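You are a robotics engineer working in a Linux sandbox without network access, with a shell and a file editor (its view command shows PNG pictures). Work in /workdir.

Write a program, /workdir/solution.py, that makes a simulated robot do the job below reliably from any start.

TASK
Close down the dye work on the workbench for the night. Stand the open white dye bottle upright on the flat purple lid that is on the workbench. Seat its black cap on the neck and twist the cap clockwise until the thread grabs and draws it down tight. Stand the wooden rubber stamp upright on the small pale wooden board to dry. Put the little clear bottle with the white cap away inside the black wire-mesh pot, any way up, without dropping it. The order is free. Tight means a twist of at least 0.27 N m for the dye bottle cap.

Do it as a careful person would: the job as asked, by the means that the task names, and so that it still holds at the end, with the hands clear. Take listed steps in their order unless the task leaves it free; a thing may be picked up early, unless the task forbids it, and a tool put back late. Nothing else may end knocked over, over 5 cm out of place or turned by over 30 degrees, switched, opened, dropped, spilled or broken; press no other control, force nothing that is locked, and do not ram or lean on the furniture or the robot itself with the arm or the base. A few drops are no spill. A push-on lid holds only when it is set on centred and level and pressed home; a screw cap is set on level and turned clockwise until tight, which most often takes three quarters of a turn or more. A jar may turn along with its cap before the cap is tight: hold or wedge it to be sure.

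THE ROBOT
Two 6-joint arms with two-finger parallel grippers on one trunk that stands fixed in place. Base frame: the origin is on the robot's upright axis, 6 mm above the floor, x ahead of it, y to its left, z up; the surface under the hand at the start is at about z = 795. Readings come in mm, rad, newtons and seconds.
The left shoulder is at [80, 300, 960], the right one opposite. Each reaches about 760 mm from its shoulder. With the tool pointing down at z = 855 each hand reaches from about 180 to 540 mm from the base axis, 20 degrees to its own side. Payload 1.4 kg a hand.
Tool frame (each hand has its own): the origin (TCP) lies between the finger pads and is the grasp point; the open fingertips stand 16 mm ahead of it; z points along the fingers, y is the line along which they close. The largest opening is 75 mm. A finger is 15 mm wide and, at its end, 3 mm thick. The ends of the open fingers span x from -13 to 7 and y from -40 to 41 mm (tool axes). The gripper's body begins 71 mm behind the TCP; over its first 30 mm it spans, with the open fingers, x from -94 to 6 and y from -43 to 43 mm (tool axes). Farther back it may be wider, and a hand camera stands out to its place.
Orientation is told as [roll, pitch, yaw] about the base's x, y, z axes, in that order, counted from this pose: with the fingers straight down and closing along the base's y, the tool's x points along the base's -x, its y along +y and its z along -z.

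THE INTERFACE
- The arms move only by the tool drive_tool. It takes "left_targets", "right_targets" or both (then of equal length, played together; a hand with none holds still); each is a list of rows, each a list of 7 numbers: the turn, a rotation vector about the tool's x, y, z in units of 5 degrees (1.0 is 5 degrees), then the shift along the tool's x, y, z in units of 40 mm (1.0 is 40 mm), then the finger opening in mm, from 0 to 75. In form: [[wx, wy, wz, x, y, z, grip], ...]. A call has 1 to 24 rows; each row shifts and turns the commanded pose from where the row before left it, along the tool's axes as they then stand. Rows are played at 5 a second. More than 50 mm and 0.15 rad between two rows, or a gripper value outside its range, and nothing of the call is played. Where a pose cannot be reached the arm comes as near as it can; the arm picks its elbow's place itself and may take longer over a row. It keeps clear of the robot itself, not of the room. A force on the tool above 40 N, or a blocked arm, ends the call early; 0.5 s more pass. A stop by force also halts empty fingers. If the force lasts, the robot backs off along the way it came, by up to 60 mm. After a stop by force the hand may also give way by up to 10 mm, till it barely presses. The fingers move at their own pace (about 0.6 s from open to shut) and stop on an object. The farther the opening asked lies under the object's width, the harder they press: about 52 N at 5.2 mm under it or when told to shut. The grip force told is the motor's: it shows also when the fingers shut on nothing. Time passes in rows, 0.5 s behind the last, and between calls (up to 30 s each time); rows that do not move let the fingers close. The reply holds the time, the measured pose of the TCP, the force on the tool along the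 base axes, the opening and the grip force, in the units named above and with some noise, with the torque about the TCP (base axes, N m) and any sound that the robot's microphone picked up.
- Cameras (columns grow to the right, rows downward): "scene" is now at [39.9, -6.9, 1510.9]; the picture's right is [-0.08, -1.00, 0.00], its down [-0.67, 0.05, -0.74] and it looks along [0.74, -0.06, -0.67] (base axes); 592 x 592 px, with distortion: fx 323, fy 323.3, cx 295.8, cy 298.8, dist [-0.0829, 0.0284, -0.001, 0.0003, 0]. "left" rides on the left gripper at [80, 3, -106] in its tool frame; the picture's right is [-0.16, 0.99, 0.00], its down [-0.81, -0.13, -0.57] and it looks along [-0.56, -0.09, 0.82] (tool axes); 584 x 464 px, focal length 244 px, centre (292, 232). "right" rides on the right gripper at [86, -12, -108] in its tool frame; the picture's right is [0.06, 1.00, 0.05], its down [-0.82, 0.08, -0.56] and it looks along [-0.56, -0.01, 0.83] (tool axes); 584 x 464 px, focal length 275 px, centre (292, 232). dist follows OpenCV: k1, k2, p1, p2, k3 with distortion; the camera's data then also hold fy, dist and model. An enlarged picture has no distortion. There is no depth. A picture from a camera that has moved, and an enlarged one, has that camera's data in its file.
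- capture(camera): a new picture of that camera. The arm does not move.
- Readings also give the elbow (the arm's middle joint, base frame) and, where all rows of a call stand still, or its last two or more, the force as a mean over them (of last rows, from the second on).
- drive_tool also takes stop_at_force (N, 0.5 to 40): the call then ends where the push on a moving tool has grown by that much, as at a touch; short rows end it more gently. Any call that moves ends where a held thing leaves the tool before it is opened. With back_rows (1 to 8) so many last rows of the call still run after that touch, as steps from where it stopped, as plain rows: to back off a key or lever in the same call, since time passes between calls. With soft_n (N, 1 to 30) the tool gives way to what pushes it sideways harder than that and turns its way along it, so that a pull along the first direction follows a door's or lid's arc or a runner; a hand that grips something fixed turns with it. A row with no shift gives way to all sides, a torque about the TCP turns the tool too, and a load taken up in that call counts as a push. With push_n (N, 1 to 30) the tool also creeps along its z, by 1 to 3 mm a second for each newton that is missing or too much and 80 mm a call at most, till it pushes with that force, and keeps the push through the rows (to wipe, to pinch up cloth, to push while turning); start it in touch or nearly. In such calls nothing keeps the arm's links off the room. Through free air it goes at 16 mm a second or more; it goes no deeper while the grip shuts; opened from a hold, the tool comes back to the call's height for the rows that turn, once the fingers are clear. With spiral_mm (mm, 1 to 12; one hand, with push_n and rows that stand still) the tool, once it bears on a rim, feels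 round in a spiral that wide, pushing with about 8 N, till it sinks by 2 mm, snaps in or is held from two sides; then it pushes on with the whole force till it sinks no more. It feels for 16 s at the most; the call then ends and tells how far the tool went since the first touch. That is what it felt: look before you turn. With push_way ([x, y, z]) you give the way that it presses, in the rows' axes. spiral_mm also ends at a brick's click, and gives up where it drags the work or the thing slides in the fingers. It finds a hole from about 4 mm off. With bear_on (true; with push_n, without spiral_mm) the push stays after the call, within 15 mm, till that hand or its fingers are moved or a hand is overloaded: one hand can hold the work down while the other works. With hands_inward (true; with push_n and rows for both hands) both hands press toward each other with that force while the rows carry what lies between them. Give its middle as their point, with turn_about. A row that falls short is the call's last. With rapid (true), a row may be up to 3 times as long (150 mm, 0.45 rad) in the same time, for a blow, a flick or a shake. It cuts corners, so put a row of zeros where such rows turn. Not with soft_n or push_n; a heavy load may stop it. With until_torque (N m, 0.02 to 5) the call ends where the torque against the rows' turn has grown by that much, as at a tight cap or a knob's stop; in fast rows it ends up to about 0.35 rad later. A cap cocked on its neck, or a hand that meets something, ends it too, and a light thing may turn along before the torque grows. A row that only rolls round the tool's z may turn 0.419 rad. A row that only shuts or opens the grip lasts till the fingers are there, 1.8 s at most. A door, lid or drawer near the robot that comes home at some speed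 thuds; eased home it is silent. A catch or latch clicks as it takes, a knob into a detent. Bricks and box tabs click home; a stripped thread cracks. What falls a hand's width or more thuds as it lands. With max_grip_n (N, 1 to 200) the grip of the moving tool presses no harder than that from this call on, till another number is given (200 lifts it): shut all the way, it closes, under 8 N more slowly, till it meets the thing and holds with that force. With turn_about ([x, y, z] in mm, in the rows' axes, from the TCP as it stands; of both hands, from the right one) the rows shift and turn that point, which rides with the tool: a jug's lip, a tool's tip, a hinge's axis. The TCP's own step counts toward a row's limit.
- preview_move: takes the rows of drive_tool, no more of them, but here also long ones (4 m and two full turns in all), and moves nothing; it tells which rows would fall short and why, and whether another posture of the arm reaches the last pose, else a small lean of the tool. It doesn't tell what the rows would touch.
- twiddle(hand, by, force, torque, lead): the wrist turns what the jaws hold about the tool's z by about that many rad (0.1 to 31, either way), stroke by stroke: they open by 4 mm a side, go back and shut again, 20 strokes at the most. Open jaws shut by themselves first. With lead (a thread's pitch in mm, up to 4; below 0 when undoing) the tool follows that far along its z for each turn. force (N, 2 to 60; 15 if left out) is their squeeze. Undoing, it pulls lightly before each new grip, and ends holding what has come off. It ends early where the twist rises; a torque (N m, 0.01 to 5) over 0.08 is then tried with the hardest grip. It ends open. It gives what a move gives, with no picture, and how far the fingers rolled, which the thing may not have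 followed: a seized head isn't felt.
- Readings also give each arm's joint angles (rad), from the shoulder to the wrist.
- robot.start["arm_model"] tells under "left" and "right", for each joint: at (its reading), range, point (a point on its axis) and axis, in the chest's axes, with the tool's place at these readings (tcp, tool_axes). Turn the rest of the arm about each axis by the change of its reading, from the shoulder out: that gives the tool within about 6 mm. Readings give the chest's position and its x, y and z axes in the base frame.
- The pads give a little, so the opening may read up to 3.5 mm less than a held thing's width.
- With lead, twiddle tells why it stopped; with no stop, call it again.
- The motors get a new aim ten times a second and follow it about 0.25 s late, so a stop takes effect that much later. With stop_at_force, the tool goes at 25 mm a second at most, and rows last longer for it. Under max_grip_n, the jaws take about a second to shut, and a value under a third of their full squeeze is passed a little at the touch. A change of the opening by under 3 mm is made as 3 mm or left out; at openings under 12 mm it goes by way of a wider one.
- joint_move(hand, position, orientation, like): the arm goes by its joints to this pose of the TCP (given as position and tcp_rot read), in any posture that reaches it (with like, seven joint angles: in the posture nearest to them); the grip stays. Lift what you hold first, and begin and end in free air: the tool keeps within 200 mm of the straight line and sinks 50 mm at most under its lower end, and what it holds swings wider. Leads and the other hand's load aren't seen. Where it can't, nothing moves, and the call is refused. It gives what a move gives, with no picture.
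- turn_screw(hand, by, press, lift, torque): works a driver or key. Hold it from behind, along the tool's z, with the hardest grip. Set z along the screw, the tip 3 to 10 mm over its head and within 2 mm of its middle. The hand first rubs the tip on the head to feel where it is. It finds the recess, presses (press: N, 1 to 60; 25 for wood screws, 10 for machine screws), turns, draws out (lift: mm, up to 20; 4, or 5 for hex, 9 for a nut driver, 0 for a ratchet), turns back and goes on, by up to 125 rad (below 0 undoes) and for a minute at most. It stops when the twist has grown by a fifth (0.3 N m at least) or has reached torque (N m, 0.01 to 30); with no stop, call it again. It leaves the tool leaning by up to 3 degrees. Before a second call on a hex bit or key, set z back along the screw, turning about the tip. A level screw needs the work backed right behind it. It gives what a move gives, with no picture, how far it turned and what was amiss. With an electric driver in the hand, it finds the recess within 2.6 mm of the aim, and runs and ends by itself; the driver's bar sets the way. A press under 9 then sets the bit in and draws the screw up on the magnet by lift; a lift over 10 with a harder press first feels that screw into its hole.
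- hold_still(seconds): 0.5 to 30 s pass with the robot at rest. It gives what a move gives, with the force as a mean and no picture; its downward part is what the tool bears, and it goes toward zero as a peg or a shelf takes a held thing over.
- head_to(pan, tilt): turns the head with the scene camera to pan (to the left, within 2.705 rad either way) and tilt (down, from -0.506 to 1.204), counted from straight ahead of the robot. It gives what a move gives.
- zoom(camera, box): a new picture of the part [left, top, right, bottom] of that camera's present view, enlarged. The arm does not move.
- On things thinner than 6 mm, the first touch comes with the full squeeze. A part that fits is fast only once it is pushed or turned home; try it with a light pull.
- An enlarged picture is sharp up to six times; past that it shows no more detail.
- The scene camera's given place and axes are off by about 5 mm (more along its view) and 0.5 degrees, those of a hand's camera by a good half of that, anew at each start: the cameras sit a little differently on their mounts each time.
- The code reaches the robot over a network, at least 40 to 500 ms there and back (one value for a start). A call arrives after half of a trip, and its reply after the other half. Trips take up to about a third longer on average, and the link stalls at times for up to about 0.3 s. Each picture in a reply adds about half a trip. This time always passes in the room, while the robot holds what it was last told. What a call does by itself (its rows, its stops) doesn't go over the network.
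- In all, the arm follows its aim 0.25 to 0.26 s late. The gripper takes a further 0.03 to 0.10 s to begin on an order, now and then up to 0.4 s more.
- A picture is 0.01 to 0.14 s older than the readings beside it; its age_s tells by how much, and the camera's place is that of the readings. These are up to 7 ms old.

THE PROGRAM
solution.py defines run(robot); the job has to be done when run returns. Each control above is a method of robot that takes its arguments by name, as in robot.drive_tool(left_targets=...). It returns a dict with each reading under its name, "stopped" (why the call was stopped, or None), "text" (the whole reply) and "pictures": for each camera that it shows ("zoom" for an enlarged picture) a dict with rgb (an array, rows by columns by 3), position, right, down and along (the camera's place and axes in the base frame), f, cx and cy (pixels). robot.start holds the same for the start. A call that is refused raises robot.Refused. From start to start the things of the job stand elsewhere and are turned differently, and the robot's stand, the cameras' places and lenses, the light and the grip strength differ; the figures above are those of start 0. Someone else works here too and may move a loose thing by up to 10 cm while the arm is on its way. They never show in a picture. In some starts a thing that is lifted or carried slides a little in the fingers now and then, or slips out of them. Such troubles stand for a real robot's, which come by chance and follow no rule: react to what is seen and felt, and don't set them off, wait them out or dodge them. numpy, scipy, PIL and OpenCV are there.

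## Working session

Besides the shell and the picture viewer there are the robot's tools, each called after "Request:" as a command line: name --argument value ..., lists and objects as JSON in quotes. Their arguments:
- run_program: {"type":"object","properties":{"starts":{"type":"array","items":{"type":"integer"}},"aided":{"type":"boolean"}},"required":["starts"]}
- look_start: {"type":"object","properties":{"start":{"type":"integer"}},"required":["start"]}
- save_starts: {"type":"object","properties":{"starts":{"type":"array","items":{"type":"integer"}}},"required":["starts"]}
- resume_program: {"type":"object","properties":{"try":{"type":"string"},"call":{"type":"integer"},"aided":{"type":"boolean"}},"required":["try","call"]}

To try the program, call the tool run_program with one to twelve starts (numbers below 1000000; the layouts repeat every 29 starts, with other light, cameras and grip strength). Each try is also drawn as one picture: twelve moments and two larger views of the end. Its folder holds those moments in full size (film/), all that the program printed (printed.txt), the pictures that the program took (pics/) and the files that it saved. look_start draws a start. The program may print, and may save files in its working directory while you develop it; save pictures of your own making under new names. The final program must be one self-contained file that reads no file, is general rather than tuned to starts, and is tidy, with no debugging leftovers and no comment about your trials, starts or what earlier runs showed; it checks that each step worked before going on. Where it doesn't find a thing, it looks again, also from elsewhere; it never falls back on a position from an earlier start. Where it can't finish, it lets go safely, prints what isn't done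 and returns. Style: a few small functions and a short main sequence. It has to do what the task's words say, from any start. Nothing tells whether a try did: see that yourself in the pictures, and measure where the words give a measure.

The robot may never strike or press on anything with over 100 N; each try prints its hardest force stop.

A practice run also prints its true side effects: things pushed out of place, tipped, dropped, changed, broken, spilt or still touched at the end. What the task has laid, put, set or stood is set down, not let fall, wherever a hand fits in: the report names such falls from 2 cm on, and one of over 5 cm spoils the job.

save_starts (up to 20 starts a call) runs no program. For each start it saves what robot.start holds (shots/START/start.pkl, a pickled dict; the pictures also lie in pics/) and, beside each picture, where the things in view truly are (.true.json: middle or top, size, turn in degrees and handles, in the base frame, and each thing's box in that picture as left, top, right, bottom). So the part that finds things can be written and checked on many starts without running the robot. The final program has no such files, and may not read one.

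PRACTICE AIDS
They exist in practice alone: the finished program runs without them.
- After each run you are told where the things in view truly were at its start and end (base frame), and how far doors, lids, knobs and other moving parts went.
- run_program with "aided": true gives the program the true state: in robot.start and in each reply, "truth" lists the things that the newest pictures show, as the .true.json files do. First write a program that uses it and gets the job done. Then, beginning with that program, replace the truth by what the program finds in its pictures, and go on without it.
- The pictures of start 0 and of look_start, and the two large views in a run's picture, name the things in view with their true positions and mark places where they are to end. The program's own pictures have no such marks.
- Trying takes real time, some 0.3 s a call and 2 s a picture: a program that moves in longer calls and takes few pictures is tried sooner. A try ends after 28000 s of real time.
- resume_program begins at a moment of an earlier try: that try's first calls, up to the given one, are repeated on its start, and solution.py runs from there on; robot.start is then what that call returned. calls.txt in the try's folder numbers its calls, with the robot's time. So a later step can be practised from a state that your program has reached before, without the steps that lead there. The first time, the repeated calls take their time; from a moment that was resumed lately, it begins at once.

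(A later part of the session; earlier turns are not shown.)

```bash
cd /workdir; python3 -c "
import json,glob,pickle
from collections import defaultdict
names=['small bottle','pen pot','dye bottle','roller box lid','dye bottle cap','rubber stamp','test board']
print(names)
for s in range(29):
    seen={}
    for c in ['scene','left','right']:
        for t in json.load(open(f'shots/{s}/pics/000_{c}.true.json'))['things']: seen[t['name']]=t
    st=pickle.load(open(f'shots/{s}/start.pkl','rb'))
    print(s,' | '.join(('%4d %4d'%tuple(seen[n]['centre'][:2])+ ('T' if seen[n]['tilt'] else '') if n in seen else '    ?    ') for n in names), st['head pan, tilt'], st['pictures']['scene']['position'], st['pictures']['scene']['f'], st['pictures']['scene']['rgb'].shape[:2],st['left_position'][2], st['pictures']['left']['f'],st['pictures']['right']['f'])
"
python3 -c "
from PIL import Image
import pickle
for g in range(2):
  W=Image.new('RGB',(592*3,592*3))
  for i,s in enumerate([[8,9,10,11,12,13,14,15,16],[17,18,19,20,21,22,23,24,25]][g]):
    im=Image.fromarray(pickle.load(open(f'/workdir/shots/{s}/start.pkl','rb'))['pictures']['scene']['rgb'])
    W.paste(im,((i%3)*592,(i//3)*592))
  W.save(f'/tmp/m{g}.png')
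"
```

```text
['small bottle', 'pen pot', 'dye bottle', 'roller box lid', 'dye bottle cap', 'rubber stamp', 'test board']
0  729  253 |  593 -400 |  655 -167 |  549  -62 |  581 -191 |  566  117 |  693   32 [-0.08, 0.735] [  39.9   -6.9 1510.9] 323.0 (592, 592) 885.2 244.3 274.9
1  552  332 |  591 -300 |  627 -190 |  665   -1 |  697 -119 |  561  234 |  685  313 [-0.026, 0.723] [  40.6   -2.3 1511.8] 293.0 (592, 592) 893.2 265.5 290.3
2  673  337 |  530 -359 |  592 -220 |  671  -52 |  659 -170 |  594  217 |  648   97 [-0.178, 0.679] [  41.1  -15.6 1515.7] 253.8 (592, 592) 885.0 244.9 276.5
3  707  345 |  579 -345 |  713 -289 |  685  -34 |  668 -177 |  613  290 |  683   90 [-0.099, 0.881] [  32.4   -7.9 1498.8] 289.1 (592, 592) 889.1 282.9 287.6
4  675  434 |  585 -288 |  723 -169 |  669   43 |  665 -121 |  550  334 |  701  210 [0.023, 1.026] [  23.9    1.6 1488. ] 277.3 (592, 592) 888.0 276.6 273.0
5  617  277 |  654 -355 |  695 -210 |  668  -90 |  589 -210 |  556  191 |  635   65 [0.052, 0.642] [  43.8    4.7 1519. ] 310.4 (592, 592) 885.5 277.4 249.8
6  692   28 |  636 -482 |  579 -301 |  568 -112 |  634 -257 |  621  199 |  575   92 [-0.222, 0.733] [  38.1  -18.9 1510.9] 282.4 (592, 592) 894.7 279.9 248.2
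7  711  316 |  658 -300 |  736  -88 |  605   91 |  631  -93 |  606  228 |  713  182 [0.105, 0.794] [  36.9    8.6 1505.8] 284.6 (592, 592) 885.2 252.4 230.7
8  730  344 |  724 -246 |  743 -120 |  634   22 |  627 -113 |  671  249 |  705  154 [0.106, 0.99] [  25.9    7.7 1490.6] 263.6 (592, 592) 885.0 268.4 231.1
9  675  311 |  540 -257 |  718 -259 |  659   30 |  673 -147 |  542  248 |  684  196 [-0.007, 0.969] [ 2.7600e+01 -5.0000e-01  1.4921e+03] 314.5 (592, 592) 885.1 233.3 278.1
10  729  222 |  541 -408 |  642 -400 |  662 -113 |  580 -224 |  582  177 |  715   20 [-0.152, 0.742] [  38.9  -13.  1510.2] 248.4 (592, 592) 884.3 237.9 234.5
11  658  191 |  499 -435 |  673 -378 |  568 -139 |  664 -245 |  549  206 |  636  -21 [-0.229, 0.963] [  26.   -16.8 1492.5] 351.8 (592, 592) 884.3 282.4 267.9
12  643  322 |  651 -260 |  616 -150 |  670   46 |  568  -53 |  523  297 |  657  167 [0.087, 0.665] [  42.7    7.8 1517. ] 289.0 (592, 592) 885.4 238.7 231.6
13  690 -204 |  244 -738 |     ?     |  511 -364 |     ?     |  599 -167 |  664 -318 [-0.747, 0.721] [  17.6  -59.  1512.1] 339.8 (592, 592) 884.9 287.4 280.0
14  626 -239 |  341 -718 |  470 -597 |  490 -451 |     ?     |  739 -163 |  670 -329 [-0.674, 0.958] [  12.   -46.3 1492.8] 309.1 (592, 592) 884.2 276.5 246.8
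15  651  419 |  716 -208 |  612 -171 |  586  111 |  692  -36 |  676  323 |  700  229 [0.075, 0.883] [  32.5    6.  1498.6] 344.7 (592, 592) 887.8 261.1 286.5
16  738  210 |  553 -314 |  673 -314 |  652 -144 |  575 -236 |  562   71 |  655   50 [0.012, 0.953] [2.8500e+01 9.0000e-01 1.4932e+03] 288.7 (592, 592) 884.2 261.7 278.3
17  707  283 |  599 -291 |  718 -200 |  600  -11 |  609 -199 |  572  236 |  674  173 [0.052, 0.894] [  31.9    4.  1497.8] 266.2 (592, 592) 888.6 251.9 280.9
18  682  279 |  633 -323 |  657 -203 |  618   16 |  550 -109 |  540  278 |  583  172 [-0.052, 0.759] [  39.2   -4.4 1508.4] 313.3 (592, 592) 885.5 245.0 251.0
19  689 -306 |  101 -702 |  247 -723 |  410 -567 |  265 -644 |  604 -352 |  556 -504 [-0.927, 0.639] [   8.1  -71.9 1519.3] 325.7 (592, 592) 885.2 284.3 238.9
20  702  241 |  586 -481 |  653 -162 |  571  -17 |  575 -131 |  568  157 |  671  119 [-0.197, 0.747] [  37.9  -16.8 1509.7] 297.1 (592, 592) 889.6 256.7 283.4
21  644  262 |  545 -397 |  654 -205 |  550  -47 |  534 -192 |  511  204 |  661   65 [-0.15, 0.965] [  27.   -11.1 1492.4] 280.8 (592, 592) 885.4 248.3 260.0
22  549 -290 |   82 -777 |     ?     |  363 -529 |     ?     |  385 -352 |  484 -392 [-0.97, 0.831] [ 1.0000e-01 -6.7300e+01  1.5027e+03] 317.0 (592, 592) 885.5 257.0 272.1
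23  695  198 |  517 -410 |  636 -347 |  536 -169 |  659 -251 |  570  138 |  624  -11 [-0.141, 1.009] [  24.3  -10.  1489.1] 274.5 (592, 592) 885.7 289.6 237.5
24  706  211 |  653 -382 |  710 -181 |  582  -73 |  586 -189 |  642  139 |  727   30 [-0.065, 0.827] [  35.5   -5.3 1502.9] 270.7 (592, 592) 884.5 267.9 278.6
25  650  118 |  577 -500 |  559 -360 |  572 -128 |  626 -268 |  647  216 |  641   47 [-0.213, 0.867] [  31.7  -16.9 1499.8] 384.4 (592, 592) 885.2 288.7 268.0
26  720  172 |  652 -426 |  656 -237 |  608  -46 |  552 -175 |  561  184 |  633   95 [-0.073, 1.0] [  25.4   -5.2 1489.8] 286.8 (592, 592) 887.7 258.6 256.1
27  759  240 |  554 -366 |  730 -344 |  691  -96 |  626 -212 |  561  161 |  693   38 [-0.209, 0.934] [  28.2  -15.8 1494.7] 304.9 (592, 592) 885.1 281.2 233.3
28  597  259 |  659 -450 |  581 -267 |  639 -123 |  646 -223 |  510  177 |  676   47 [-0.028, 0.93] [  29.9   -2.1 1494.9] 287.4 (592, 592) 885.5 262.9 232.1
```

View /tmp/m0.png

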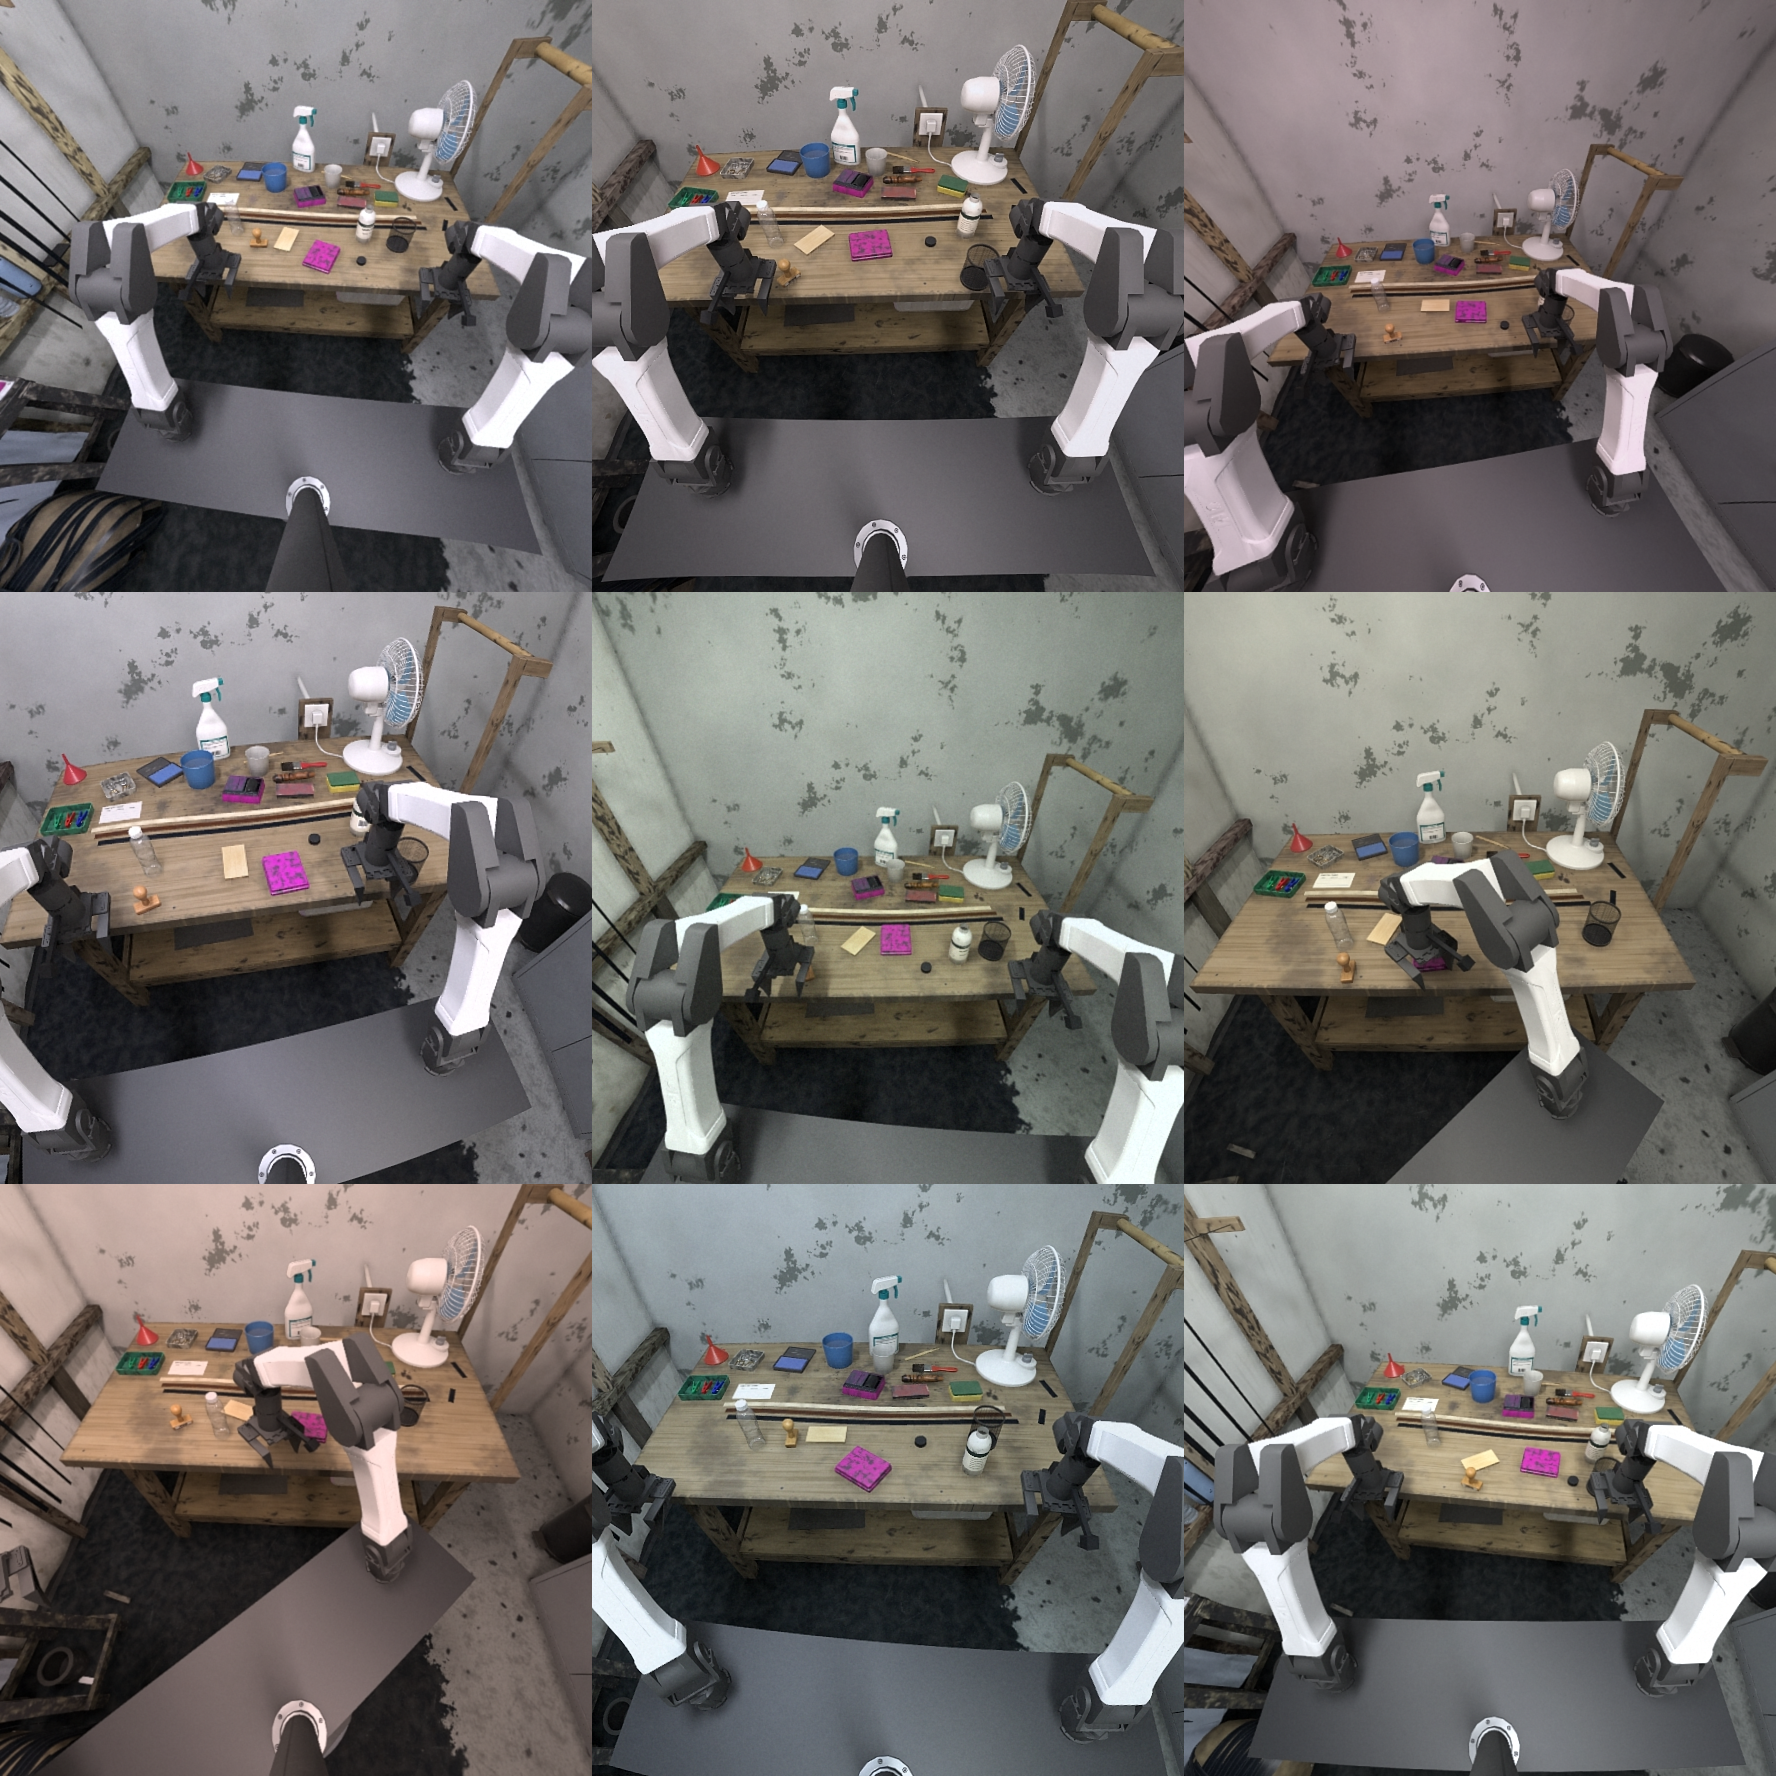

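Request:
save_starts --starts '[29,30,42,43,44,48,51,58,73,80,1000,1001,1002,1003,1004,1005,1006,1007,1008,1009]'

```text
shots/29: start.pkl, pics/000_scene.true.json, pics/000_right.true.json, pics/000_left.true.json
shots/30: start.pkl, pics/000_scene.true.json, pics/000_right.true.json, pics/000_left.true.json
shots/42: start.pkl, pics/000_scene.true.json, pics/000_right.true.json, pics/000_left.true.json
shots/43: start.pkl, pics/000_scene.true.json, pics/000_right.true.json, pics/000_left.true.json
shots/44: start.pkl, pics/000_scene.true.json, pics/000_right.true.json, pics/000_left.true.json
shots/48: start.pkl, pics/000_scene.true.json, pics/000_right.true.json, pics/000_left.true.json
shots/51: start.pkl, pics/000_scene.true.json, pics/000_right.true.json, pics/000_left.true.json
shots/58: start.pkl, pics/000_scene.true.json, pics/000_right.true.json, pics/000_left.true.json
shots/73: start.pkl, pics/000_scene.true.json, pics/000_right.true.json, pics/000_left.true.json
shots/80: start.pkl, pics/000_scene.true.json, pics/000_right.true.json, pics/000_left.true.json
shots/1000: start.pkl, pics/000_scene.true.json, pics/000_right.true.json, pics/000_left.true.json
shots/1001: start.pkl, pics/000_scene.true.json, pics/000_right.true.json, pics/000_left.true.json
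shots/1002: start.pkl, pics/000_scene.true.json, pics/000_right.true.json, pics/000_left.true.json
shots/1003: start.pkl, pics/000_scene.true.json, pics/000_right.true.json, pics/000_left.true.json
shots/1004: start.pkl, pics/000_scene.true.json, pics/000_right.true.json, pics/000_left.true.json
shots/1005: start.pkl, pics/000_scene.true.json, pics/000_right.true.json, pics/000_left.true.json
shots/1006: start.pkl, pics/000_scene.true.json, pics/000_right.true.json, pics/000_left.true.json
shots/1007: start.pkl, pics/000_scene.true.json, pics/000_right.true.json, pics/000_left.true.json
shots/1008: start.pkl, pics/000_scene.true.json, pics/000_right.true.json, pics/000_left.true.json
shots/1009: start.pkl, pics/000_scene.true.json, pics/000_right.true.json, pics/000_left.true.json
```

```bash
mkdir -p /workdir/dev; cd /workdir; cat > dev/kin.py <<'EOF'
import numpy as np
from scipy.spatial.transform import Rotation as Rot
DOWN = np.diag([-1.0, 1.0, -1.0])
class Chain:
    def __init__(s, m, chest):
        s.at=np.array(m['at']); s.rng=np.array(m['range']); s.pt=np.array(m['point'])+chest
        s.ax=np.array(m['axis']); s.tcp=np.array(m['tcp'])+chest; s.R=np.array(m['tool_axes']).T
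        s.idx=[0,1,3,4,5,6]
    def fk(s,q):
        R=np.eye(3); t=np.zeros(3); P=[];A=[]
        for i in s.idx:
            a=s.ax[i]/np.linalg.norm(s.ax[i])
            P.append(R@s.pt[i]+t);A.append(R@a)
            Q=Rot.from_rotvec(a*(q[i]-s.at[i])).as_matrix()
            t=t+R@(s.pt[i]-Q@s.pt[i]); R=R@Q
        return R@s.tcp+t,R@s.R,np.array(P),np.array(A)
    def ik(s,p,R,q0=None):
        q=(s.at if q0 is None else q0).copy()
        for it in range(60):
            pp,RR,P,A=s.fk(q)
            e=np.r_[p-pp,200*Rot.from_matrix(R@RR.T).as_rotvec()]
            if np.linalg.norm(e)<0.3: return q
            J=np.r_[np.cross(A,pp-P).T,200*A.T]
            d=J.T@np.linalg.solve(J@J.T+25*np.eye(6),e)
            d*=min(1,0.4/np.abs(d).max())
            q[s.idx]+=d; q=np.clip(q,s.rng[:,0],s.rng[:,1])
        return None
def aim(yaw,lean,roll=0):
    return Rot.from_euler('zyz',[roll,-lean,yaw]).as_matrix()@DOWN
EOF
cd dev; python3 -c "
from kin import *
import pickle
st=pickle.load(open('../shots/0/start.pkl','rb'))
c=Chain(st['arm_model']['right'],np.array(st['chest position']))
for z in [808,855,900,940,970,1060]:
  out=[]
  for lean in [0,10,20,30,40,45,50,60,70,80,90]:
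    ok=[];q=None
    for r in range(200,800,10):
        qq=c.ik(np.array([60+r,-300,z]),aim(0,np.radians(lean)),q)
        if qq is not None: ok.append(r);q=qq
    out.append(f'{lean}:{min(ok)}-{max(ok)}' if ok else f'{lean}:-')
  print(z,' '.join(out))
"
cd ..; python3 -c "
import json,glob,pickle
names=['small bottle','pen pot','dye bottle','roller box lid','dye bottle cap','rubber stamp','test board']
for s in [0,29,58,1,30,13,42,14,43,15,44,73,19,48,22,51,80]+list(range(1000,1010)):
    seen={}
    for c in ['scene','left','right']:
        for t in json.load(open(f'shots/{s}/pics/000_{c}.true.json'))['things']: seen[t['name']]=t
    print(s,s%29,' | '.join(('%4d %4d'%tuple(seen[n]['centre'][:2])+ ('T' if seen[n]['tilt'] else '') if n in seen else '    ?    ') for n in names), seen['small bottle']['size'],seen['small bottle']['foot_top_z'])
"
```

```text
808 0:200-480 10:200-520 20:200-560 30:200-610 40:210-650 45:230-670 50:260-690 60:300-720 70:360-740 80:470-760 90:560-760
855 0:200-470 10:200-510 20:200-550 30:200-600 40:200-640 45:200-660 50:200-680 60:280-710 70:320-740 80:410-760 90:520-770
900 0:200-450 10:200-500 20:200-540 30:200-580 40:200-630 45:200-650 50:200-670 60:200-710 70:290-740 80:330-760 90:470-770
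940 0:200-420 10:200-480 20:200-520 30:200-570 40:200-620 45:200-640 50:200-660 60:200-700 70:210-730 80:310-760 90:350-770
970 0:200-390 10:200-460 20:200-510 30:200-550 40:200-600 45:200-630 50:200-650 60:200-690 70:200-720 80:230-750 90:330-770
1060 0:- 10:200-330 20:200-430 30:200-490 40:200-550 45:200-570 50:200-600 60:200-650 70:200-690 80:200-730 90:210-750
0 0  729  253 |  593 -400 |  655 -167 |  549  -62 |  581 -191 |  566  117 |  693   32 [47.0, 45.0, 149.0] [794.0, 943.0]
29 0  729  253 |  593 -400 |  655 -167 |  549  -62 |  581 -191 |  566  117 |  693   32 [47.0, 45.0, 149.0] [794.0, 943.0]
58 0  729  253 |  593 -400 |  655 -167 |  549  -62 |  581 -191 |  566  117 |  693   32 [47.0, 45.0, 149.0] [794.0, 943.0]
1 1  552  332 |  591 -300 |  627 -190 |  665   -1 |  697 -119 |  561  234 |  685  313 [47.0, 45.0, 149.0] [803.0, 952.0]
30 1  552  332 |  591 -300 |  627 -190 |  665   -1 |  697 -119 |  561  234 |  685  313 [47.0, 45.0, 149.0] [803.0, 952.0]
13 13  690 -204 |  244 -738 |     ?     |  511 -364 |     ?     |  599 -167 |  664 -318 [47.0, 45.0, 149.0] [801.0, 950.0]
42 13  690 -204 |  244 -738 |  472 -560 |  511 -364 |     ?     |  599 -167 |  664 -318 [47.0, 45.0, 149.0] [801.0, 950.0]
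14 14  626 -239 |  341 -718 |  470 -597 |  490 -451 |     ?     |  739 -163 |  670 -329 [47.0, 45.0, 149.0] [800.0, 949.0]
43 14  626 -239 |  341 -718 |     ?     |  490 -451 |     ?     |  739 -163 |  670 -329 [47.0, 45.0, 149.0] [800.0, 949.0]
15 15  651  419 |  716 -208 |  612 -171 |  586  111 |  692  -36 |  676  323 |  700  229 [47.0, 45.0, 149.0] [803.0, 952.0]
44 15  651  419 |  716 -208 |  612 -171 |  586  111 |  692  -36 |  676  323 |  700  229 [47.0, 45.0, 149.0] [803.0, 952.0]
73 15  651  419 |  716 -208 |  612 -171 |  586  111 |  692  -36 |  676  323 |  700  229 [47.0, 45.0, 149.0] [803.0, 952.0]
19 19  689 -306 |  101 -702 |  247 -723 |  410 -567 |  265 -644 |  604 -352 |  556 -504 [47.0, 45.0, 149.0] [806.0, 955.0]
48 19  689 -306 |  101 -702 |  247 -723 |  410 -567 |  265 -644 |  604 -352 |  556 -504 [47.0, 45.0, 149.0] [806.0, 955.0]
22 22  549 -290 |   82 -777 |     ?     |  363 -529 |     ?     |  385 -352 |  484 -392 [47.0, 45.0, 149.0] [807.0, 956.0]
51 22  549 -290 |   82 -777 |     ?     |  363 -529 |     ?     |  385 -352 |  484 -392 [47.0, 45.0, 149.0] [807.0, 956.0]
80 22  549 -290 |   82 -777 |     ?     |  363 -529 |     ?     |  385 -352 |  484 -392 [47.0, 45.0, 149.0] [807.0, 956.0]
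1000 14  626 -239 |  341 -718 |  470 -597 |  490 -451 |     ?     |  739 -163 |  670 -329 [47.0, 45.0, 149.0] [800.0, 949.0]
1001 15  651  419 |  716 -208 |  612 -171 |  586  111 |  692  -36 |  676  323 |  700  229 [47.0, 45.0, 149.0] [803.0, 952.0]
1002 16  738  210 |  553 -314 |  673 -314 |  652 -144 |  575 -236 |  562   71 |  655   50 [47.0, 45.0, 149.0] [801.0, 950.0]
1003 17  707  283 |  599 -291 |  718 -200 |  600  -11 |  609 -199 |  572  236 |  674  173 [47.0, 45.0, 149.0] [804.0, 953.0]
1004 18  682  279 |  633 -323 |  657 -203 |  618   16 |  550 -109 |  540  278 |  583  172 [47.0, 45.0, 149.0] [804.0, 953.0]
1005 19  689 -306 |  101 -702 |  247 -723 |  410 -567 |  265 -644 |  604 -352 |  556 -504 [47.0, 45.0, 149.0] [806.0, 955.0]
1006 20  702  241 |  586 -481 |  653 -162 |  571  -17 |  575 -131 |  568  157 |  671  119 [47.0, 45.0, 149.0] [793.0, 942.0]
1007 21  644  262 |  545 -397 |  654 -205 |  550  -47 |  534 -192 |  511  204 |  661   65 [47.0, 45.0, 149.0] [807.0, 956.0]
1008 22  549 -290 |   82 -777 |     ?     |  363 -529 |     ?     |  385 -352 |  484 -392 [47.0, 45.0, 149.0] [807.0, 956.0]
1009 23  695  198 |  517 -410 |  636 -347 |  536 -169 |  659 -251 |  570  138 |  624  -11 [47.0, 45.0, 149.0] [809.0, 958.0]
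```

```bash
cd /workdir; cat > dev/lib0.py <<'EOF'
import numpy as np, pickle, time
from scipy.spatial.transform import Rotation as Rot
DOWN = np.diag([-1.0, 1.0, -1.0])
rad=np.radians
def aim(yaw,lean,roll=0):
    return Rot.from_euler('zyz',[roll,-lean,yaw]).as_matrix()@DOWN
def rpy(R): return Rot.from_matrix(R@DOWN).as_euler('xyz')
def pose(r,h): return np.array(r[h+'_position']), Rot.from_euler('xyz',r[h+'_tcp_rot']).as_matrix()@DOWN
def project(c,P):
    d=np.asarray(P,float)-c['position']
    z=d@c['along']; x=d@c['right']/z; y=d@c['down']/z
    if 'dist' in c:
        k1,k2,p1,p2,k3=c['dist']; r=x*x+y*y; g=1+k1*r+k2*r*r+k3*r**3
        x,y=x*g+2*p1*x*y+p2*(r+2*x*x), y*g+p1*(r+2*y*y)+2*p2*x*y
    return np.stack([c['cx']+c['f']*x,c['cy']+c.get('fy',c['f'])*y],-1)
def rows(p0,R0,p1,R1,grip,step=30,turn=0.12):
    w=Rot.from_matrix(R0.T@R1).as_rotvec()
    n=int(max(1,np.ceil(np.linalg.norm(p1-p0)/step),np.ceil(np.linalg.norm(w)/turn)))
    out=[];R=R0
    for i in range(n):
        out.append([*(w/n/rad(5)),*(R.T@(p1-p0)/n/40),grip]); R=R@Rot.from_rotvec(w/n).as_matrix()
    return [[float(v) for v in r] for r in out]
np.set_printoptions(precision=2,suppress=True,linewidth=200)
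EOF
cat dev/lib0.py > solution.py; cat >> solution.py <<'EOF'
def run(robot):
    print([a for a in dir(robot) if not a.startswith('_')])
    for h,s in (('left',1),('right',-1)):
        p=np.array([230,s*130,1000.]);R=aim(rad(-45*s),rad(50))
        r=robot.joint_move(hand=h,position=p.tolist(),orientation=rpy(R).tolist())
        print(r['text']); print(p,rpy(R))
    r=robot.capture(camera='scene'); c=r['pictures']['scene']; print(r['text'], r.keys())
    T={t['name']:t for t in r['truth']}
    for n in ['small bottle','pen pot','dye bottle','roller box lid','dye bottle cap','rubber stamp','test board']:
        u,v=project(c,T[n]['centre']).round()
        r=robot.zoom(camera='scene',box=[int(u-40),int(v-40),int(u+40),int(v+40)])
        print(r['text'],{k:(v if k!='rgb' else v.shape) for k,v in r['pictures']['zoom'].items()})
    h='right'
    for i in range(3):
        r=robot.drive_tool(right_targets=[[0,0,0,0,0,0,75]]*2); print(r['time'],r['right_position'],r['right_tcp_rot'],r['pictures'].keys())
    p1=np.array([450,-220,950.]);R1=aim(rad(10),rad(50))
    r=robot.drive_tool(right_targets=rows(p,R,p1,R1,75)); print(r['text']); print(p1,rpy(R1))
    p,R=p1,R1
    for d in [(0,0,2),(0,0,2),(0,0,2),(0,0,2),(0,0,2),(0,0,-2),(0,0,-2),(0,0,-2),(0,0,-2),(0,0,-2),(0,2,0),(0,2,0),(0,2,0),(0,2,0),(0,-2,0),(0,-2,0),(0,-2,0),(0,-2,0),(-2,0,0),(-2,0,0),(-2,0,0)]:
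        p1=p+d
        r=robot.drive_tool(right_targets=rows(p,R,p1,R,75)); p=p1
        print(r['time'],p,np.array(r['right_position']),np.degrees(np.array(r['right_tcp_rot'])-rpy(R)),r['right_contact_force'],r['right_torque'])
    r=robot.capture(camera='right')
    r=robot.drive_tool(right_targets=rows(p,R,p,R,0))
    r=robot.capture(camera='right')
    u,v=project(c,p).round()
    r=robot.zoom(camera='scene',box=[int(u-70),int(v-50),int(u+90),int(v+110)])
EOF
```

```text
(no output)
```

Request:
run_program --starts '[0]' --aided true

```text
start 0: the program ran to its end; ended at 27 s after 39 calls; force stops 0; side effects: none; picture: runs/005_start0/film.png
truly, at the start (base frame, mm): small bottle middle [729.0, 253.0, 869.0], turned -104.0 degrees; pen pot middle [593.0, -400.0, 843.0], turned -153.0 degrees; dye bottle middle [655.0, -167.0, 865.0], turned 178.0 degrees; roller box lid middle [549.0, -62.0, 804.0], turned 80.0 degrees; rubber stamp middle [566.0, 117.0, 833.0], turned -135.0 degrees; test board middle [693.0, 32.0, 799.0], turned -10.0 degrees; dye bottle cap middle [581.0, -191.0, 802.0], turned 19.0 degrees; bottle cap middle [729.0, 253.0, 940.0], turned -104.0 degrees; 19 mm leather strap middle [745.0, -77.0, 796.0], its own corners [[716.0, -205.0, 796.0], [718.0, -516.0, 796.0], [809.0, 359.0, 796.0], [742.0, 41.0, 796.0]], 100% lying open
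truly, at the end (base frame, mm): small bottle middle [729.0, 253.0, 869.0], turned -104.0 degrees; pen pot middle [593.0, -400.0, 843.0], turned -153.0 degrees; dye bottle middle [655.0, -167.0, 865.0], turned 178.0 degrees; roller box lid middle [549.0, -62.0, 804.0], turned 80.0 degrees; rubber stamp middle [566.0, 117.0, 833.0], turned -135.0 degrees; test board middle [693.0, 32.0, 799.0], turned -10.0 degrees; dye bottle cap middle [581.0, -191.0, 802.0], turned 19.0 degrees; 19 mm leather strap middle [745.0, -77.0, 796.0], its own corners [[716.0, -205.0, 796.0], [718.0, -516.0, 796.0], [809.0, 359.0, 796.0], [742.0, 41.0, 796.0]], 100% lying open; 19 mm leather strap middle [777.0, -65.0, 796.0], its own corners [[745.0, -219.0, 796.0], [749.0, -504.0, 796.0], [840.0, 371.0, 796.0], [821.0, 372.0, 796.0]], 100% lying open; 19 mm leather strap middle [808.0, -54.0, 796.0], its own corners [[773.0, -233.0, 796.0], [780.0, -493.0, 796.0], [870.0, 383.0, 796.0], [851.0, 384.0, 796.0]], 100% lying open; sanding block middle [853.0, -239.0, 803.0], turned 78.0 degrees
22, 1.593, 0.014]
right_elbow: [60.9, -300.0, 1222.9]
right joints allow a turn about the tool's z of: [2.094, -2.094]
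chest position: [-0.1, 0.1, 959.9]
chest axes: [[1.0, 0.0, 0.0], [0.0, 1.0, 0.0], [0.0, 0.0, 1.0]]
head pan, tilt: [-0.08, 0.735]
[ 450. -220.  950.] [ 0.   -0.87  0.17]
10.0 [ 450. -220.  952.] [ 446.5 -219.3  951.8] [-0.4  -0.02  1.  ] [-4.4, -0.7, -1.3] [0.01, 0.0, 0.06]
10.8 [ 450. -220.  954.] [ 448.  -219.   954.2] [-0.29 -0.19  1.  ] [-2.6, -0.1, -0.9] [0.01, -0.03, 0.06]
11.5 [ 450. -220.  956.] [ 448.7 -219.   955.7] [-0.29 -0.31  1.  ] [-3.3, -0.3, -1.6] [0.02, -0.06, 0.04]
12.3 [ 450. -220.  958.] [ 448.8 -218.7  957.1] [-0.29 -0.19  1.  ] [-2.0, -0.4, -2.6] [0.03, -0.07, 0.09]
13.1 [ 450. -220.  960.] [ 448.4 -219.   957.5] [-0.29 -0.02  0.89] [-2.2, 0.0, -1.5] [0.0, -0.04, 0.07]
13.8 [ 450. -220.  958.] [ 448.3 -218.9  957.5] [-0.4  -0.02  1.  ] [-1.4, 0.4, 0.0] [-0.03, 0.0, 0.06]
14.6 [ 450. -220.  956.] [ 448.4 -218.9  957.4] [-0.29 -0.02  1.  ] [-1.0, -0.5, 0.6] [0.01, 0.01, 0.07]
15.4 [ 450. -220.  954.] [ 449.5 -219.   958.3] [-0.29 -0.31  1.  ] [-0.1, 0.5, 2.4] [-0.04, 0.08, 0.07]
16.1 [ 450. -220.  952.] [ 449.7 -218.6  956.7] [-0.34 -0.36  1.  ] [0.0, -0.2, 2.4] [-0.02, 0.1, 0.06]
16.9 [ 450. -220.  950.] [ 449.4 -218.7  953.7] [-0.29 -0.31  1.  ] [-0.5, 0.5, 1.2] [-0.04, 0.06, 0.04]
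17.7 [ 450. -218.  950.] [ 449.2 -217.7  953.2] [-0.29 -0.31  0.77] [-1.2, -1.7, 1.9] [-0.02, 0.02, 0.04]
18.4 [ 450. -216.  950.] [ 449.4 -216.6  951.4] [-0.29 -0.13  0.83] [-0.9, -0.5, 3.1] [-0.03, 0.11, 0.03]
19.2 [ 450. -214.  950.] [ 449.  -215.1  950.8] [-0.29  0.04  0.77] [-2.1, -0.4, 1.3] [-0.03, 0.04, 0.02]
20.0 [ 450. -212.  950.] [ 448.6 -212.7  950.8] [-0.29 -0.02  0.71] [-2.4, -1.4, 1.0] [-0.03, 0.02, 0.12]
20.8 [ 450. -214.  950.] [ 448.9 -213.8  950.7] [-0.29 -0.02  0.6 ] [-2.6, -0.3, -0.2] [-0.05, 0.05, 0.01]
21.5 [ 450. -216.  950.] [ 449.  -215.1  950.6] [-0.29 -0.02  0.37] [-2.1, -0.1, -0.9] [-0.01, 0.03, -0.02]
22.3 [ 450. -218.  950.] [ 449.6 -216.4  950.8] [-0.29 -0.02  0.2 ] [0.0, 0.4, 1.0] [-0.01, 0.03, -0.01]
23.1 [ 450. -220.  950.] [ 450.  -219.2  950.9] [-0.23 -0.02 -0.03] [0.3, 0.3, 0.2] [-0.01, 0.04, -0.1]
23.8 [ 448. -220.  950.] [ 449.6 -219.4  950.4] [-0.23  0.1   0.03] [1.6, 1.6, 1.6] [0.0, 0.03, -0.04]
24.6 [ 446. -220.  950.] [ 447.5 -219.6  948.3] [-0.29  0.38  0.08] [3.7, 1.4, 1.4] [-0.03, 0.02, 0.0]
25.4 [ 444. -220.  950.] [ 445.7 -219.7  949.3] [-0.29  0.21  0.08] [5.1, 1.2, 1.5] [0.0, 0.03, -0.04]
```

```bash
cd /workdir/runs/005_start0; ls . pics film; cut -c1-600 printed.txt | grep -v -e ^chest -e ^left_ -e elbow | head -60; head -5 calls.txt | cut -c1-300
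```

```text
.:
calls.txt
film
film.png
pics
printed.txt
solution.py

film:
00_0s.png
01_3s.png
02_3s.png
03_9s.png
04_9s.png
05_15s.png
06_15s.png
07_20s.png
08_20s.png
09_25s.png
10_25s.png
11_27s.png

pics:
000_left.json
000_left.png
000_right.json
000_right.png
000_scene.json
000_scene.png
003_scene.json
003_scene.png
004_zoom.json
004_zoom.png
005_zoom.json
005_zoom.png
006_zoom.json
006_zoom.png
007_zoom.json
007_zoom.png
008_zoom.json
008_zoom.png
009_zoom.json
009_zoom.png
010_zoom.json
010_zoom.png
040_right.json
040_right.png
042_right.json
042_right.png
043_zoom.json
043_zoom.png
['Refused', 'start']
time: 1.6
right_position: [397.5, -299.8, 884.3]
right_tcp_rot: [-0.009, -0.002, 0.01]
right_contact_force: [-0.4, -0.6, -0.1]
right_torque: [0.03, -0.03, 0.01]
right_opening: 74.9
right_finger_force: 0.1
right_joint angles: [0.005, 0.466, 0.0, 1.63, 1.042, 1.58, -0.005]
head pan, tilt: [-0.08, 0.735]
[ 230.  130. 1000.] [-0.   -0.87 -0.79]
time: 3.1
right_position: [229.9, -130.0, 1001.2]
right_tcp_rot: [0.007, -0.864, 0.778]
right_contact_force: [2.7, 0.9, 2.7]
right_torque: [-0.01, 0.03, 0.04]
right_opening: 74.9
right_finger_force: 0.0
right_joint angles: [0.784, -0.766, 0.0, 2.417, 0.625, 1.567, 0.003]
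head pan, tilt: [-0.08, 0.735]
[ 230. -130. 1000.] [ 0.   -0.87  0.79]
taken dict_keys(['stopped', 'text', 'taken', 'truth', 'pictures'])
7.16 times; it has an f, cx and cy of its own {'position': array([  39.9,   -6.9, 1510.9]), 'right': array([-0.08, -1.  ,  0.  ]), 'down': array([-0.67,  0.05, -0.74]), 'along': array([ 0.74, -0.06, -0.67]), 'f': 2313.5, 'cx': 1086.8, 'cy': 220.8, 'age_s': 0.123, 'rgb': (592, 592, 3)}
7.07 times; it has an f, cx and cy of its own {'position': array([  39.9,   -6.9, 1510.9]), 'right': array([-0.08, -1.  ,  0.  ]), 'down': array([-0.67,  0.05, -0.74]), 'along': array([ 0.74, -0.06, -0.67]), 'f': 2282.4, 'cx': -612.9, 'cy': 18.8, 'age_s': 0.122, 'rgb': (592, 592, 3)}
7.34 times; it has an f, cx and cy of its own {'position': array([  39.9,   -6.9, 1510.9]), 'right': array([-0.08, -1.  ,  0.  ]), 'down': array([-0.67,  0.05, -0.74]), 'along': array([ 0.74, -0.06, -0.67]), 'f': 2370.4, 'cx': -1.4, 'cy': 138.7, 'age_s': 0.102, 'rgb': (592, 592, 3)}
7.30 times; it has an f, cx and cy of its own {'position': array([  39.9,   -6.9, 1510.9]), 'right': array([-0.08, -1.  ,  0.  ]), 'down': array([-0.67,  0.05, -0.74]), 'along': array([ 0.74, -0.06, -0.67]), 'f': 2357.8, 'cx': 257.5, 'cy': -206.3, 'age_s': 0.112, 'rgb': (592, 592, 3)}
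7.28 times; it has an f, cx and cy of its own {'position': array([  39.9,   -6.9, 1510.9]), 'right': array([-0.08, -1.  ,  0.  ]), 'down': array([-0.67,  0.05, -0.74]), 'along': array([ 0.74, -0.06, -0.67]), 'f': 2350.3, 'cx': -81.5, 'cy': -117.6, 'age_s': 0.112, 'rgb': (592, 592, 3)}
7.24 times; it has an f, cx and cy of its own {'position': array([  39.9,   -6.9, 1510.9]), 'right': array([-0.08, -1.  ,  0.  ]), 'down': array([-0.67,  0.05, -0.74]), 'along': array([ 0.74, -0.06, -0.67]), 'f': 2337.8, 'cx': 764.4, 'cy': -153.6, 'age_s': 0.111, 'rgb': (592, 592, 3)}
7.34 times; it has an f, cx and cy of its own {'position': array([  39.9,   -6.9, 1510.9]), 'right': array([-0.08, -1.  ,  0.  ]), 'down': array([-0.67,  0.05, -0.74]), 'along': array([ 0.74, -0.06, -0.67]), 'f': 2370.4, 'cx': 524.1, 'cy': 57.3, 'age_s': 0.111, 'rgb': (592, 592, 3)}
4.9 [229.9, -130.0, 1001.2] [0.007, -0.866, 0.778] dict_keys([])
5.9 [229.9, -130.0, 1001.2] [0.007, -0.866, 0.778] dict_keys([])
6.8 [229.9, -130.0, 1001.2] [0.007, -0.866, 0.778] dict_keys([])
time: 9.2
right_position: [444.9, -219.5, 949.4]
right_tcp_rot: [-0.005, -0.866, 0.192]
right_contact_force: [-5.7, 0.2, -1.2]
right_torque: [-0.03, 0.09, 0.06]
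right_opening: 74.9
right_finger_force: 0.0
right_joint angles: [0.215, -0.072, 0.0, 2.225, 0.122, 1.593, 0.014]
right joints allow a turn about the tool's z of: [2.094, -2.094]
head pan, tilt: [-0.08, 0.735]
[ 450. -220.  950.] [ 0.   -0.87  0.17]
10.0 [ 450. -220.  952.] [ 446.5 -219.3  951.8] [-0.4  -0.02  1.  ] [-4.4, -0.7, -1.3] [0.01, 0.0, 0.06]
10.8 [ 450. -220.  954.] [ 448.  -219.   954.2] [-0.29 -0.19  1.  ] [-2.6, -0.1, -0.9] [0.01, -0.03, 0.06]
11.5 [ 450. -220.  956.] [ 448.7 -219.   955.7] [-0.29 -0.31  1.  ] [-3.3, -0.3, -1.6] [0.02, -0.06, 0.04]
12.3 [ 450. -220.  958.] [ 448.8 -218.7  957.1] [-0.29 -0.19  1.  ] [-2.0, -0.4, -2.6] [0.03, -0.07, 0.09]
13.1 [ 450. -220.  960.] [ 448.4 -219.   957.5] [-0.29 -0.02  0.89] [-2.2, 0.0, -1.5] [0.0, -0.04, 0.07]
13.8 [ 450. -220.  958.] [ 448.3 -218.9  957.5] [-0.4  -0.02  1.  ] [-1.4, 0.4, 0.0] [-0.03, 0.0, 0.06]
14.6 [ 450. -220.  956.] [ 448.4 -218.9  957.4] [-0.29 -0.02  1.  ] [-1.0, -0.5, 0.6] [0.01, 0.01, 0.07]
15.4 [ 450. -220.  954.] [ 449.5 -219.   958.3] [-0.29 -0.31  1.  ] [-0.1, 0.5, 2.4] [-0.04, 0.08, 0.07]
16.1 [ 450. -220.  952.] [ 449.7 -218.6  956.7] [-0.34 -0.36  1.  ] [0.0, -0.2, 2.4] [-0.02, 0.1, 0.06]
16.9 [ 450. -220.  950.] [ 449.4 -218.7  953.7] [-0.29 -0.31  1.  ] [-0.5, 0.5, 1.2] [-0.04, 0.06, 0.04]
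17.7 [ 450. -218.  950.] [ 449.2 -217.7  953.2] [-0.29 -0.31  0.77] [-1.2, -1.7, 1.9] [-0.02, 0.02, 0.04]
18.4 [ 450. -216.  950.] [ 449.4 -216.6  951.4] [-0.29 -0.13  0.83] [-0.9, -0.5, 3.1] [-0.03, 0.11, 0.03]
19.2 [ 450. -214.  950.] [ 449.  -215.1  950.8] [-0.29  0.04  0.77] [-2.1, -0.4, 1.3] [-0.03, 0.04, 0.02]
20.0 [ 450. -212.  950.] [ 448.6 -212.7  950.8] [-0.29 -0.02  0.71] [-2.4, -1.4, 1.0] [-0.03, 0.02, 0.12]
20.8 [ 450. -214.  950.] [ 448.9 -213.8  950.7] [-0.29 -0.02  0.6 ] [-2.6, -0.3, -0.2] [-0.05, 0.05, 0.01]
21.5 [ 450. -216.  950.] [ 449.  -215.1  950.6] [-0.29 -0.02  0.37] [-2.1, -0.1, -0.9] [-0.01, 0.03, -0.02]
22.3 [ 450. -218.  950.] [ 449.6 -216.4  950.8] [-0.29 -0.02  0.2 ] [0.0, 0.4, 1.0] [-0.01, 0.03, -0.01]
1 1.6 s joint_move
2 3.1 s joint_move
3 3.2 s capture
4 3.3 s zoom
5 3.4 s zoom
```

View /workdir/runs/005_start0/film.png

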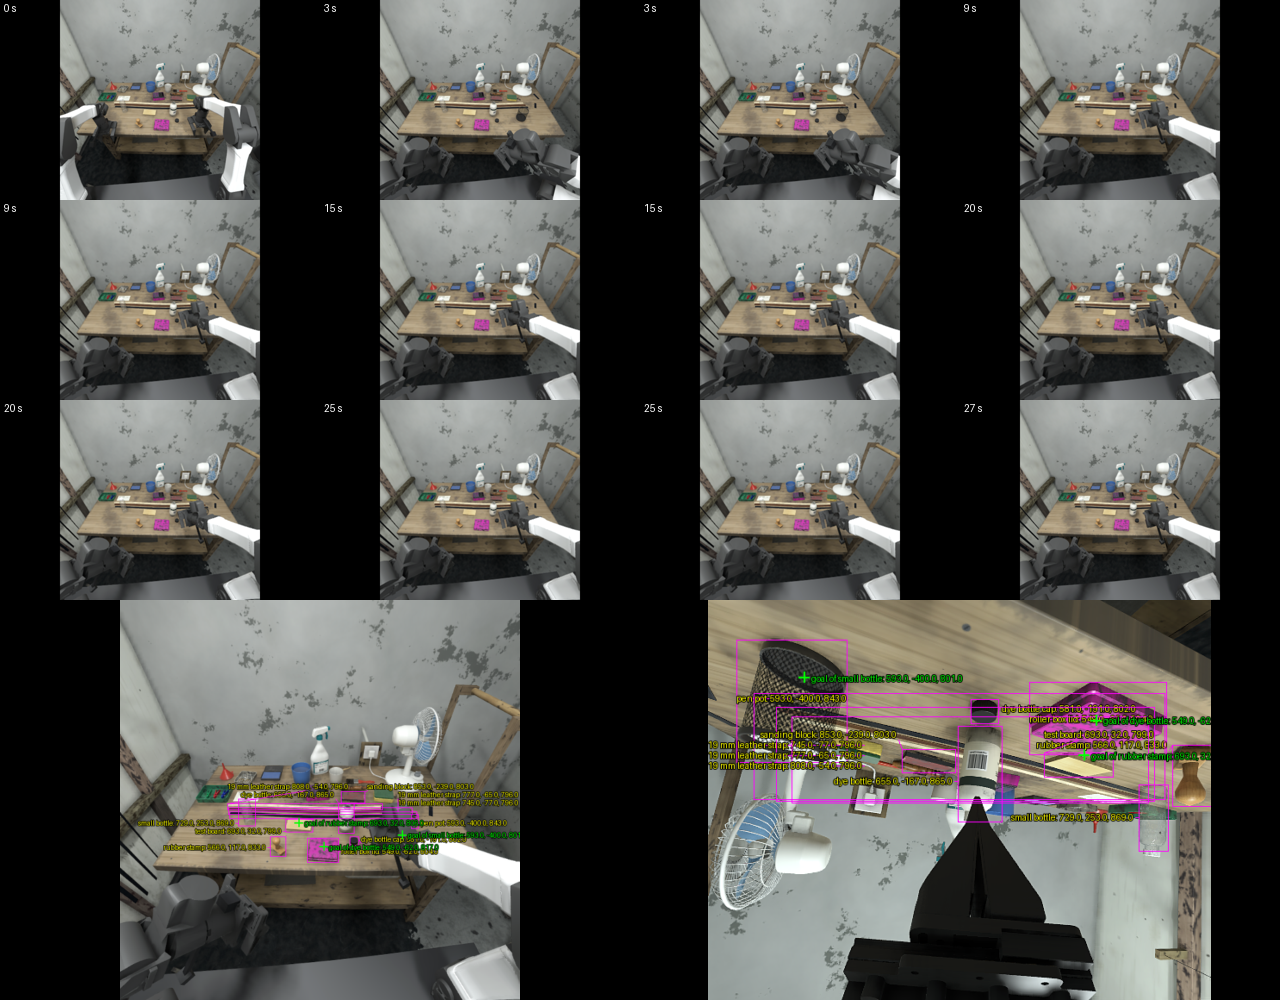

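```bash
cd /workdir; cat > dev/mont.py <<'EOF'
import sys
from PIL import Image, ImageDraw
def mont(files,out,cols,w,flip=True):
    ims=[]
    for f in files:
        im=Image.open(f).convert('RGB') if isinstance(f,str) else Image.fromarray(f)
        if flip and isinstance(f,str) and ('_left' in f or '_right' in f): im=im.rotate(180)
        im=im.resize((w,int(im.height*w/im.width)),Image.LANCZOS)
        if isinstance(f,str): ImageDraw.Draw(im).text((3,3),'/'.join(f.split('/')[-3:]).replace('pics/',''),fill=(255,255,0))
        ims.append(im)
    h=max(i.height for i in ims); rows=(len(ims)+cols-1)//cols
    W=Image.new('RGB',(w*cols,h*rows))
    for i,im in enumerate(ims): W.paste(im,((i%cols)*w,(i//cols)*h))
    W.save(out)
if __name__=='__main__': mont(sys.argv[4:],sys.argv[1],int(sys.argv[2]),int(sys.argv[3]))
EOF
python3 dev/mont.py /tmp/m.png 3 520 runs/005_start0/pics/*zoom.png runs/005_start0/pics/040_right.png
```

```text
(no output)
```

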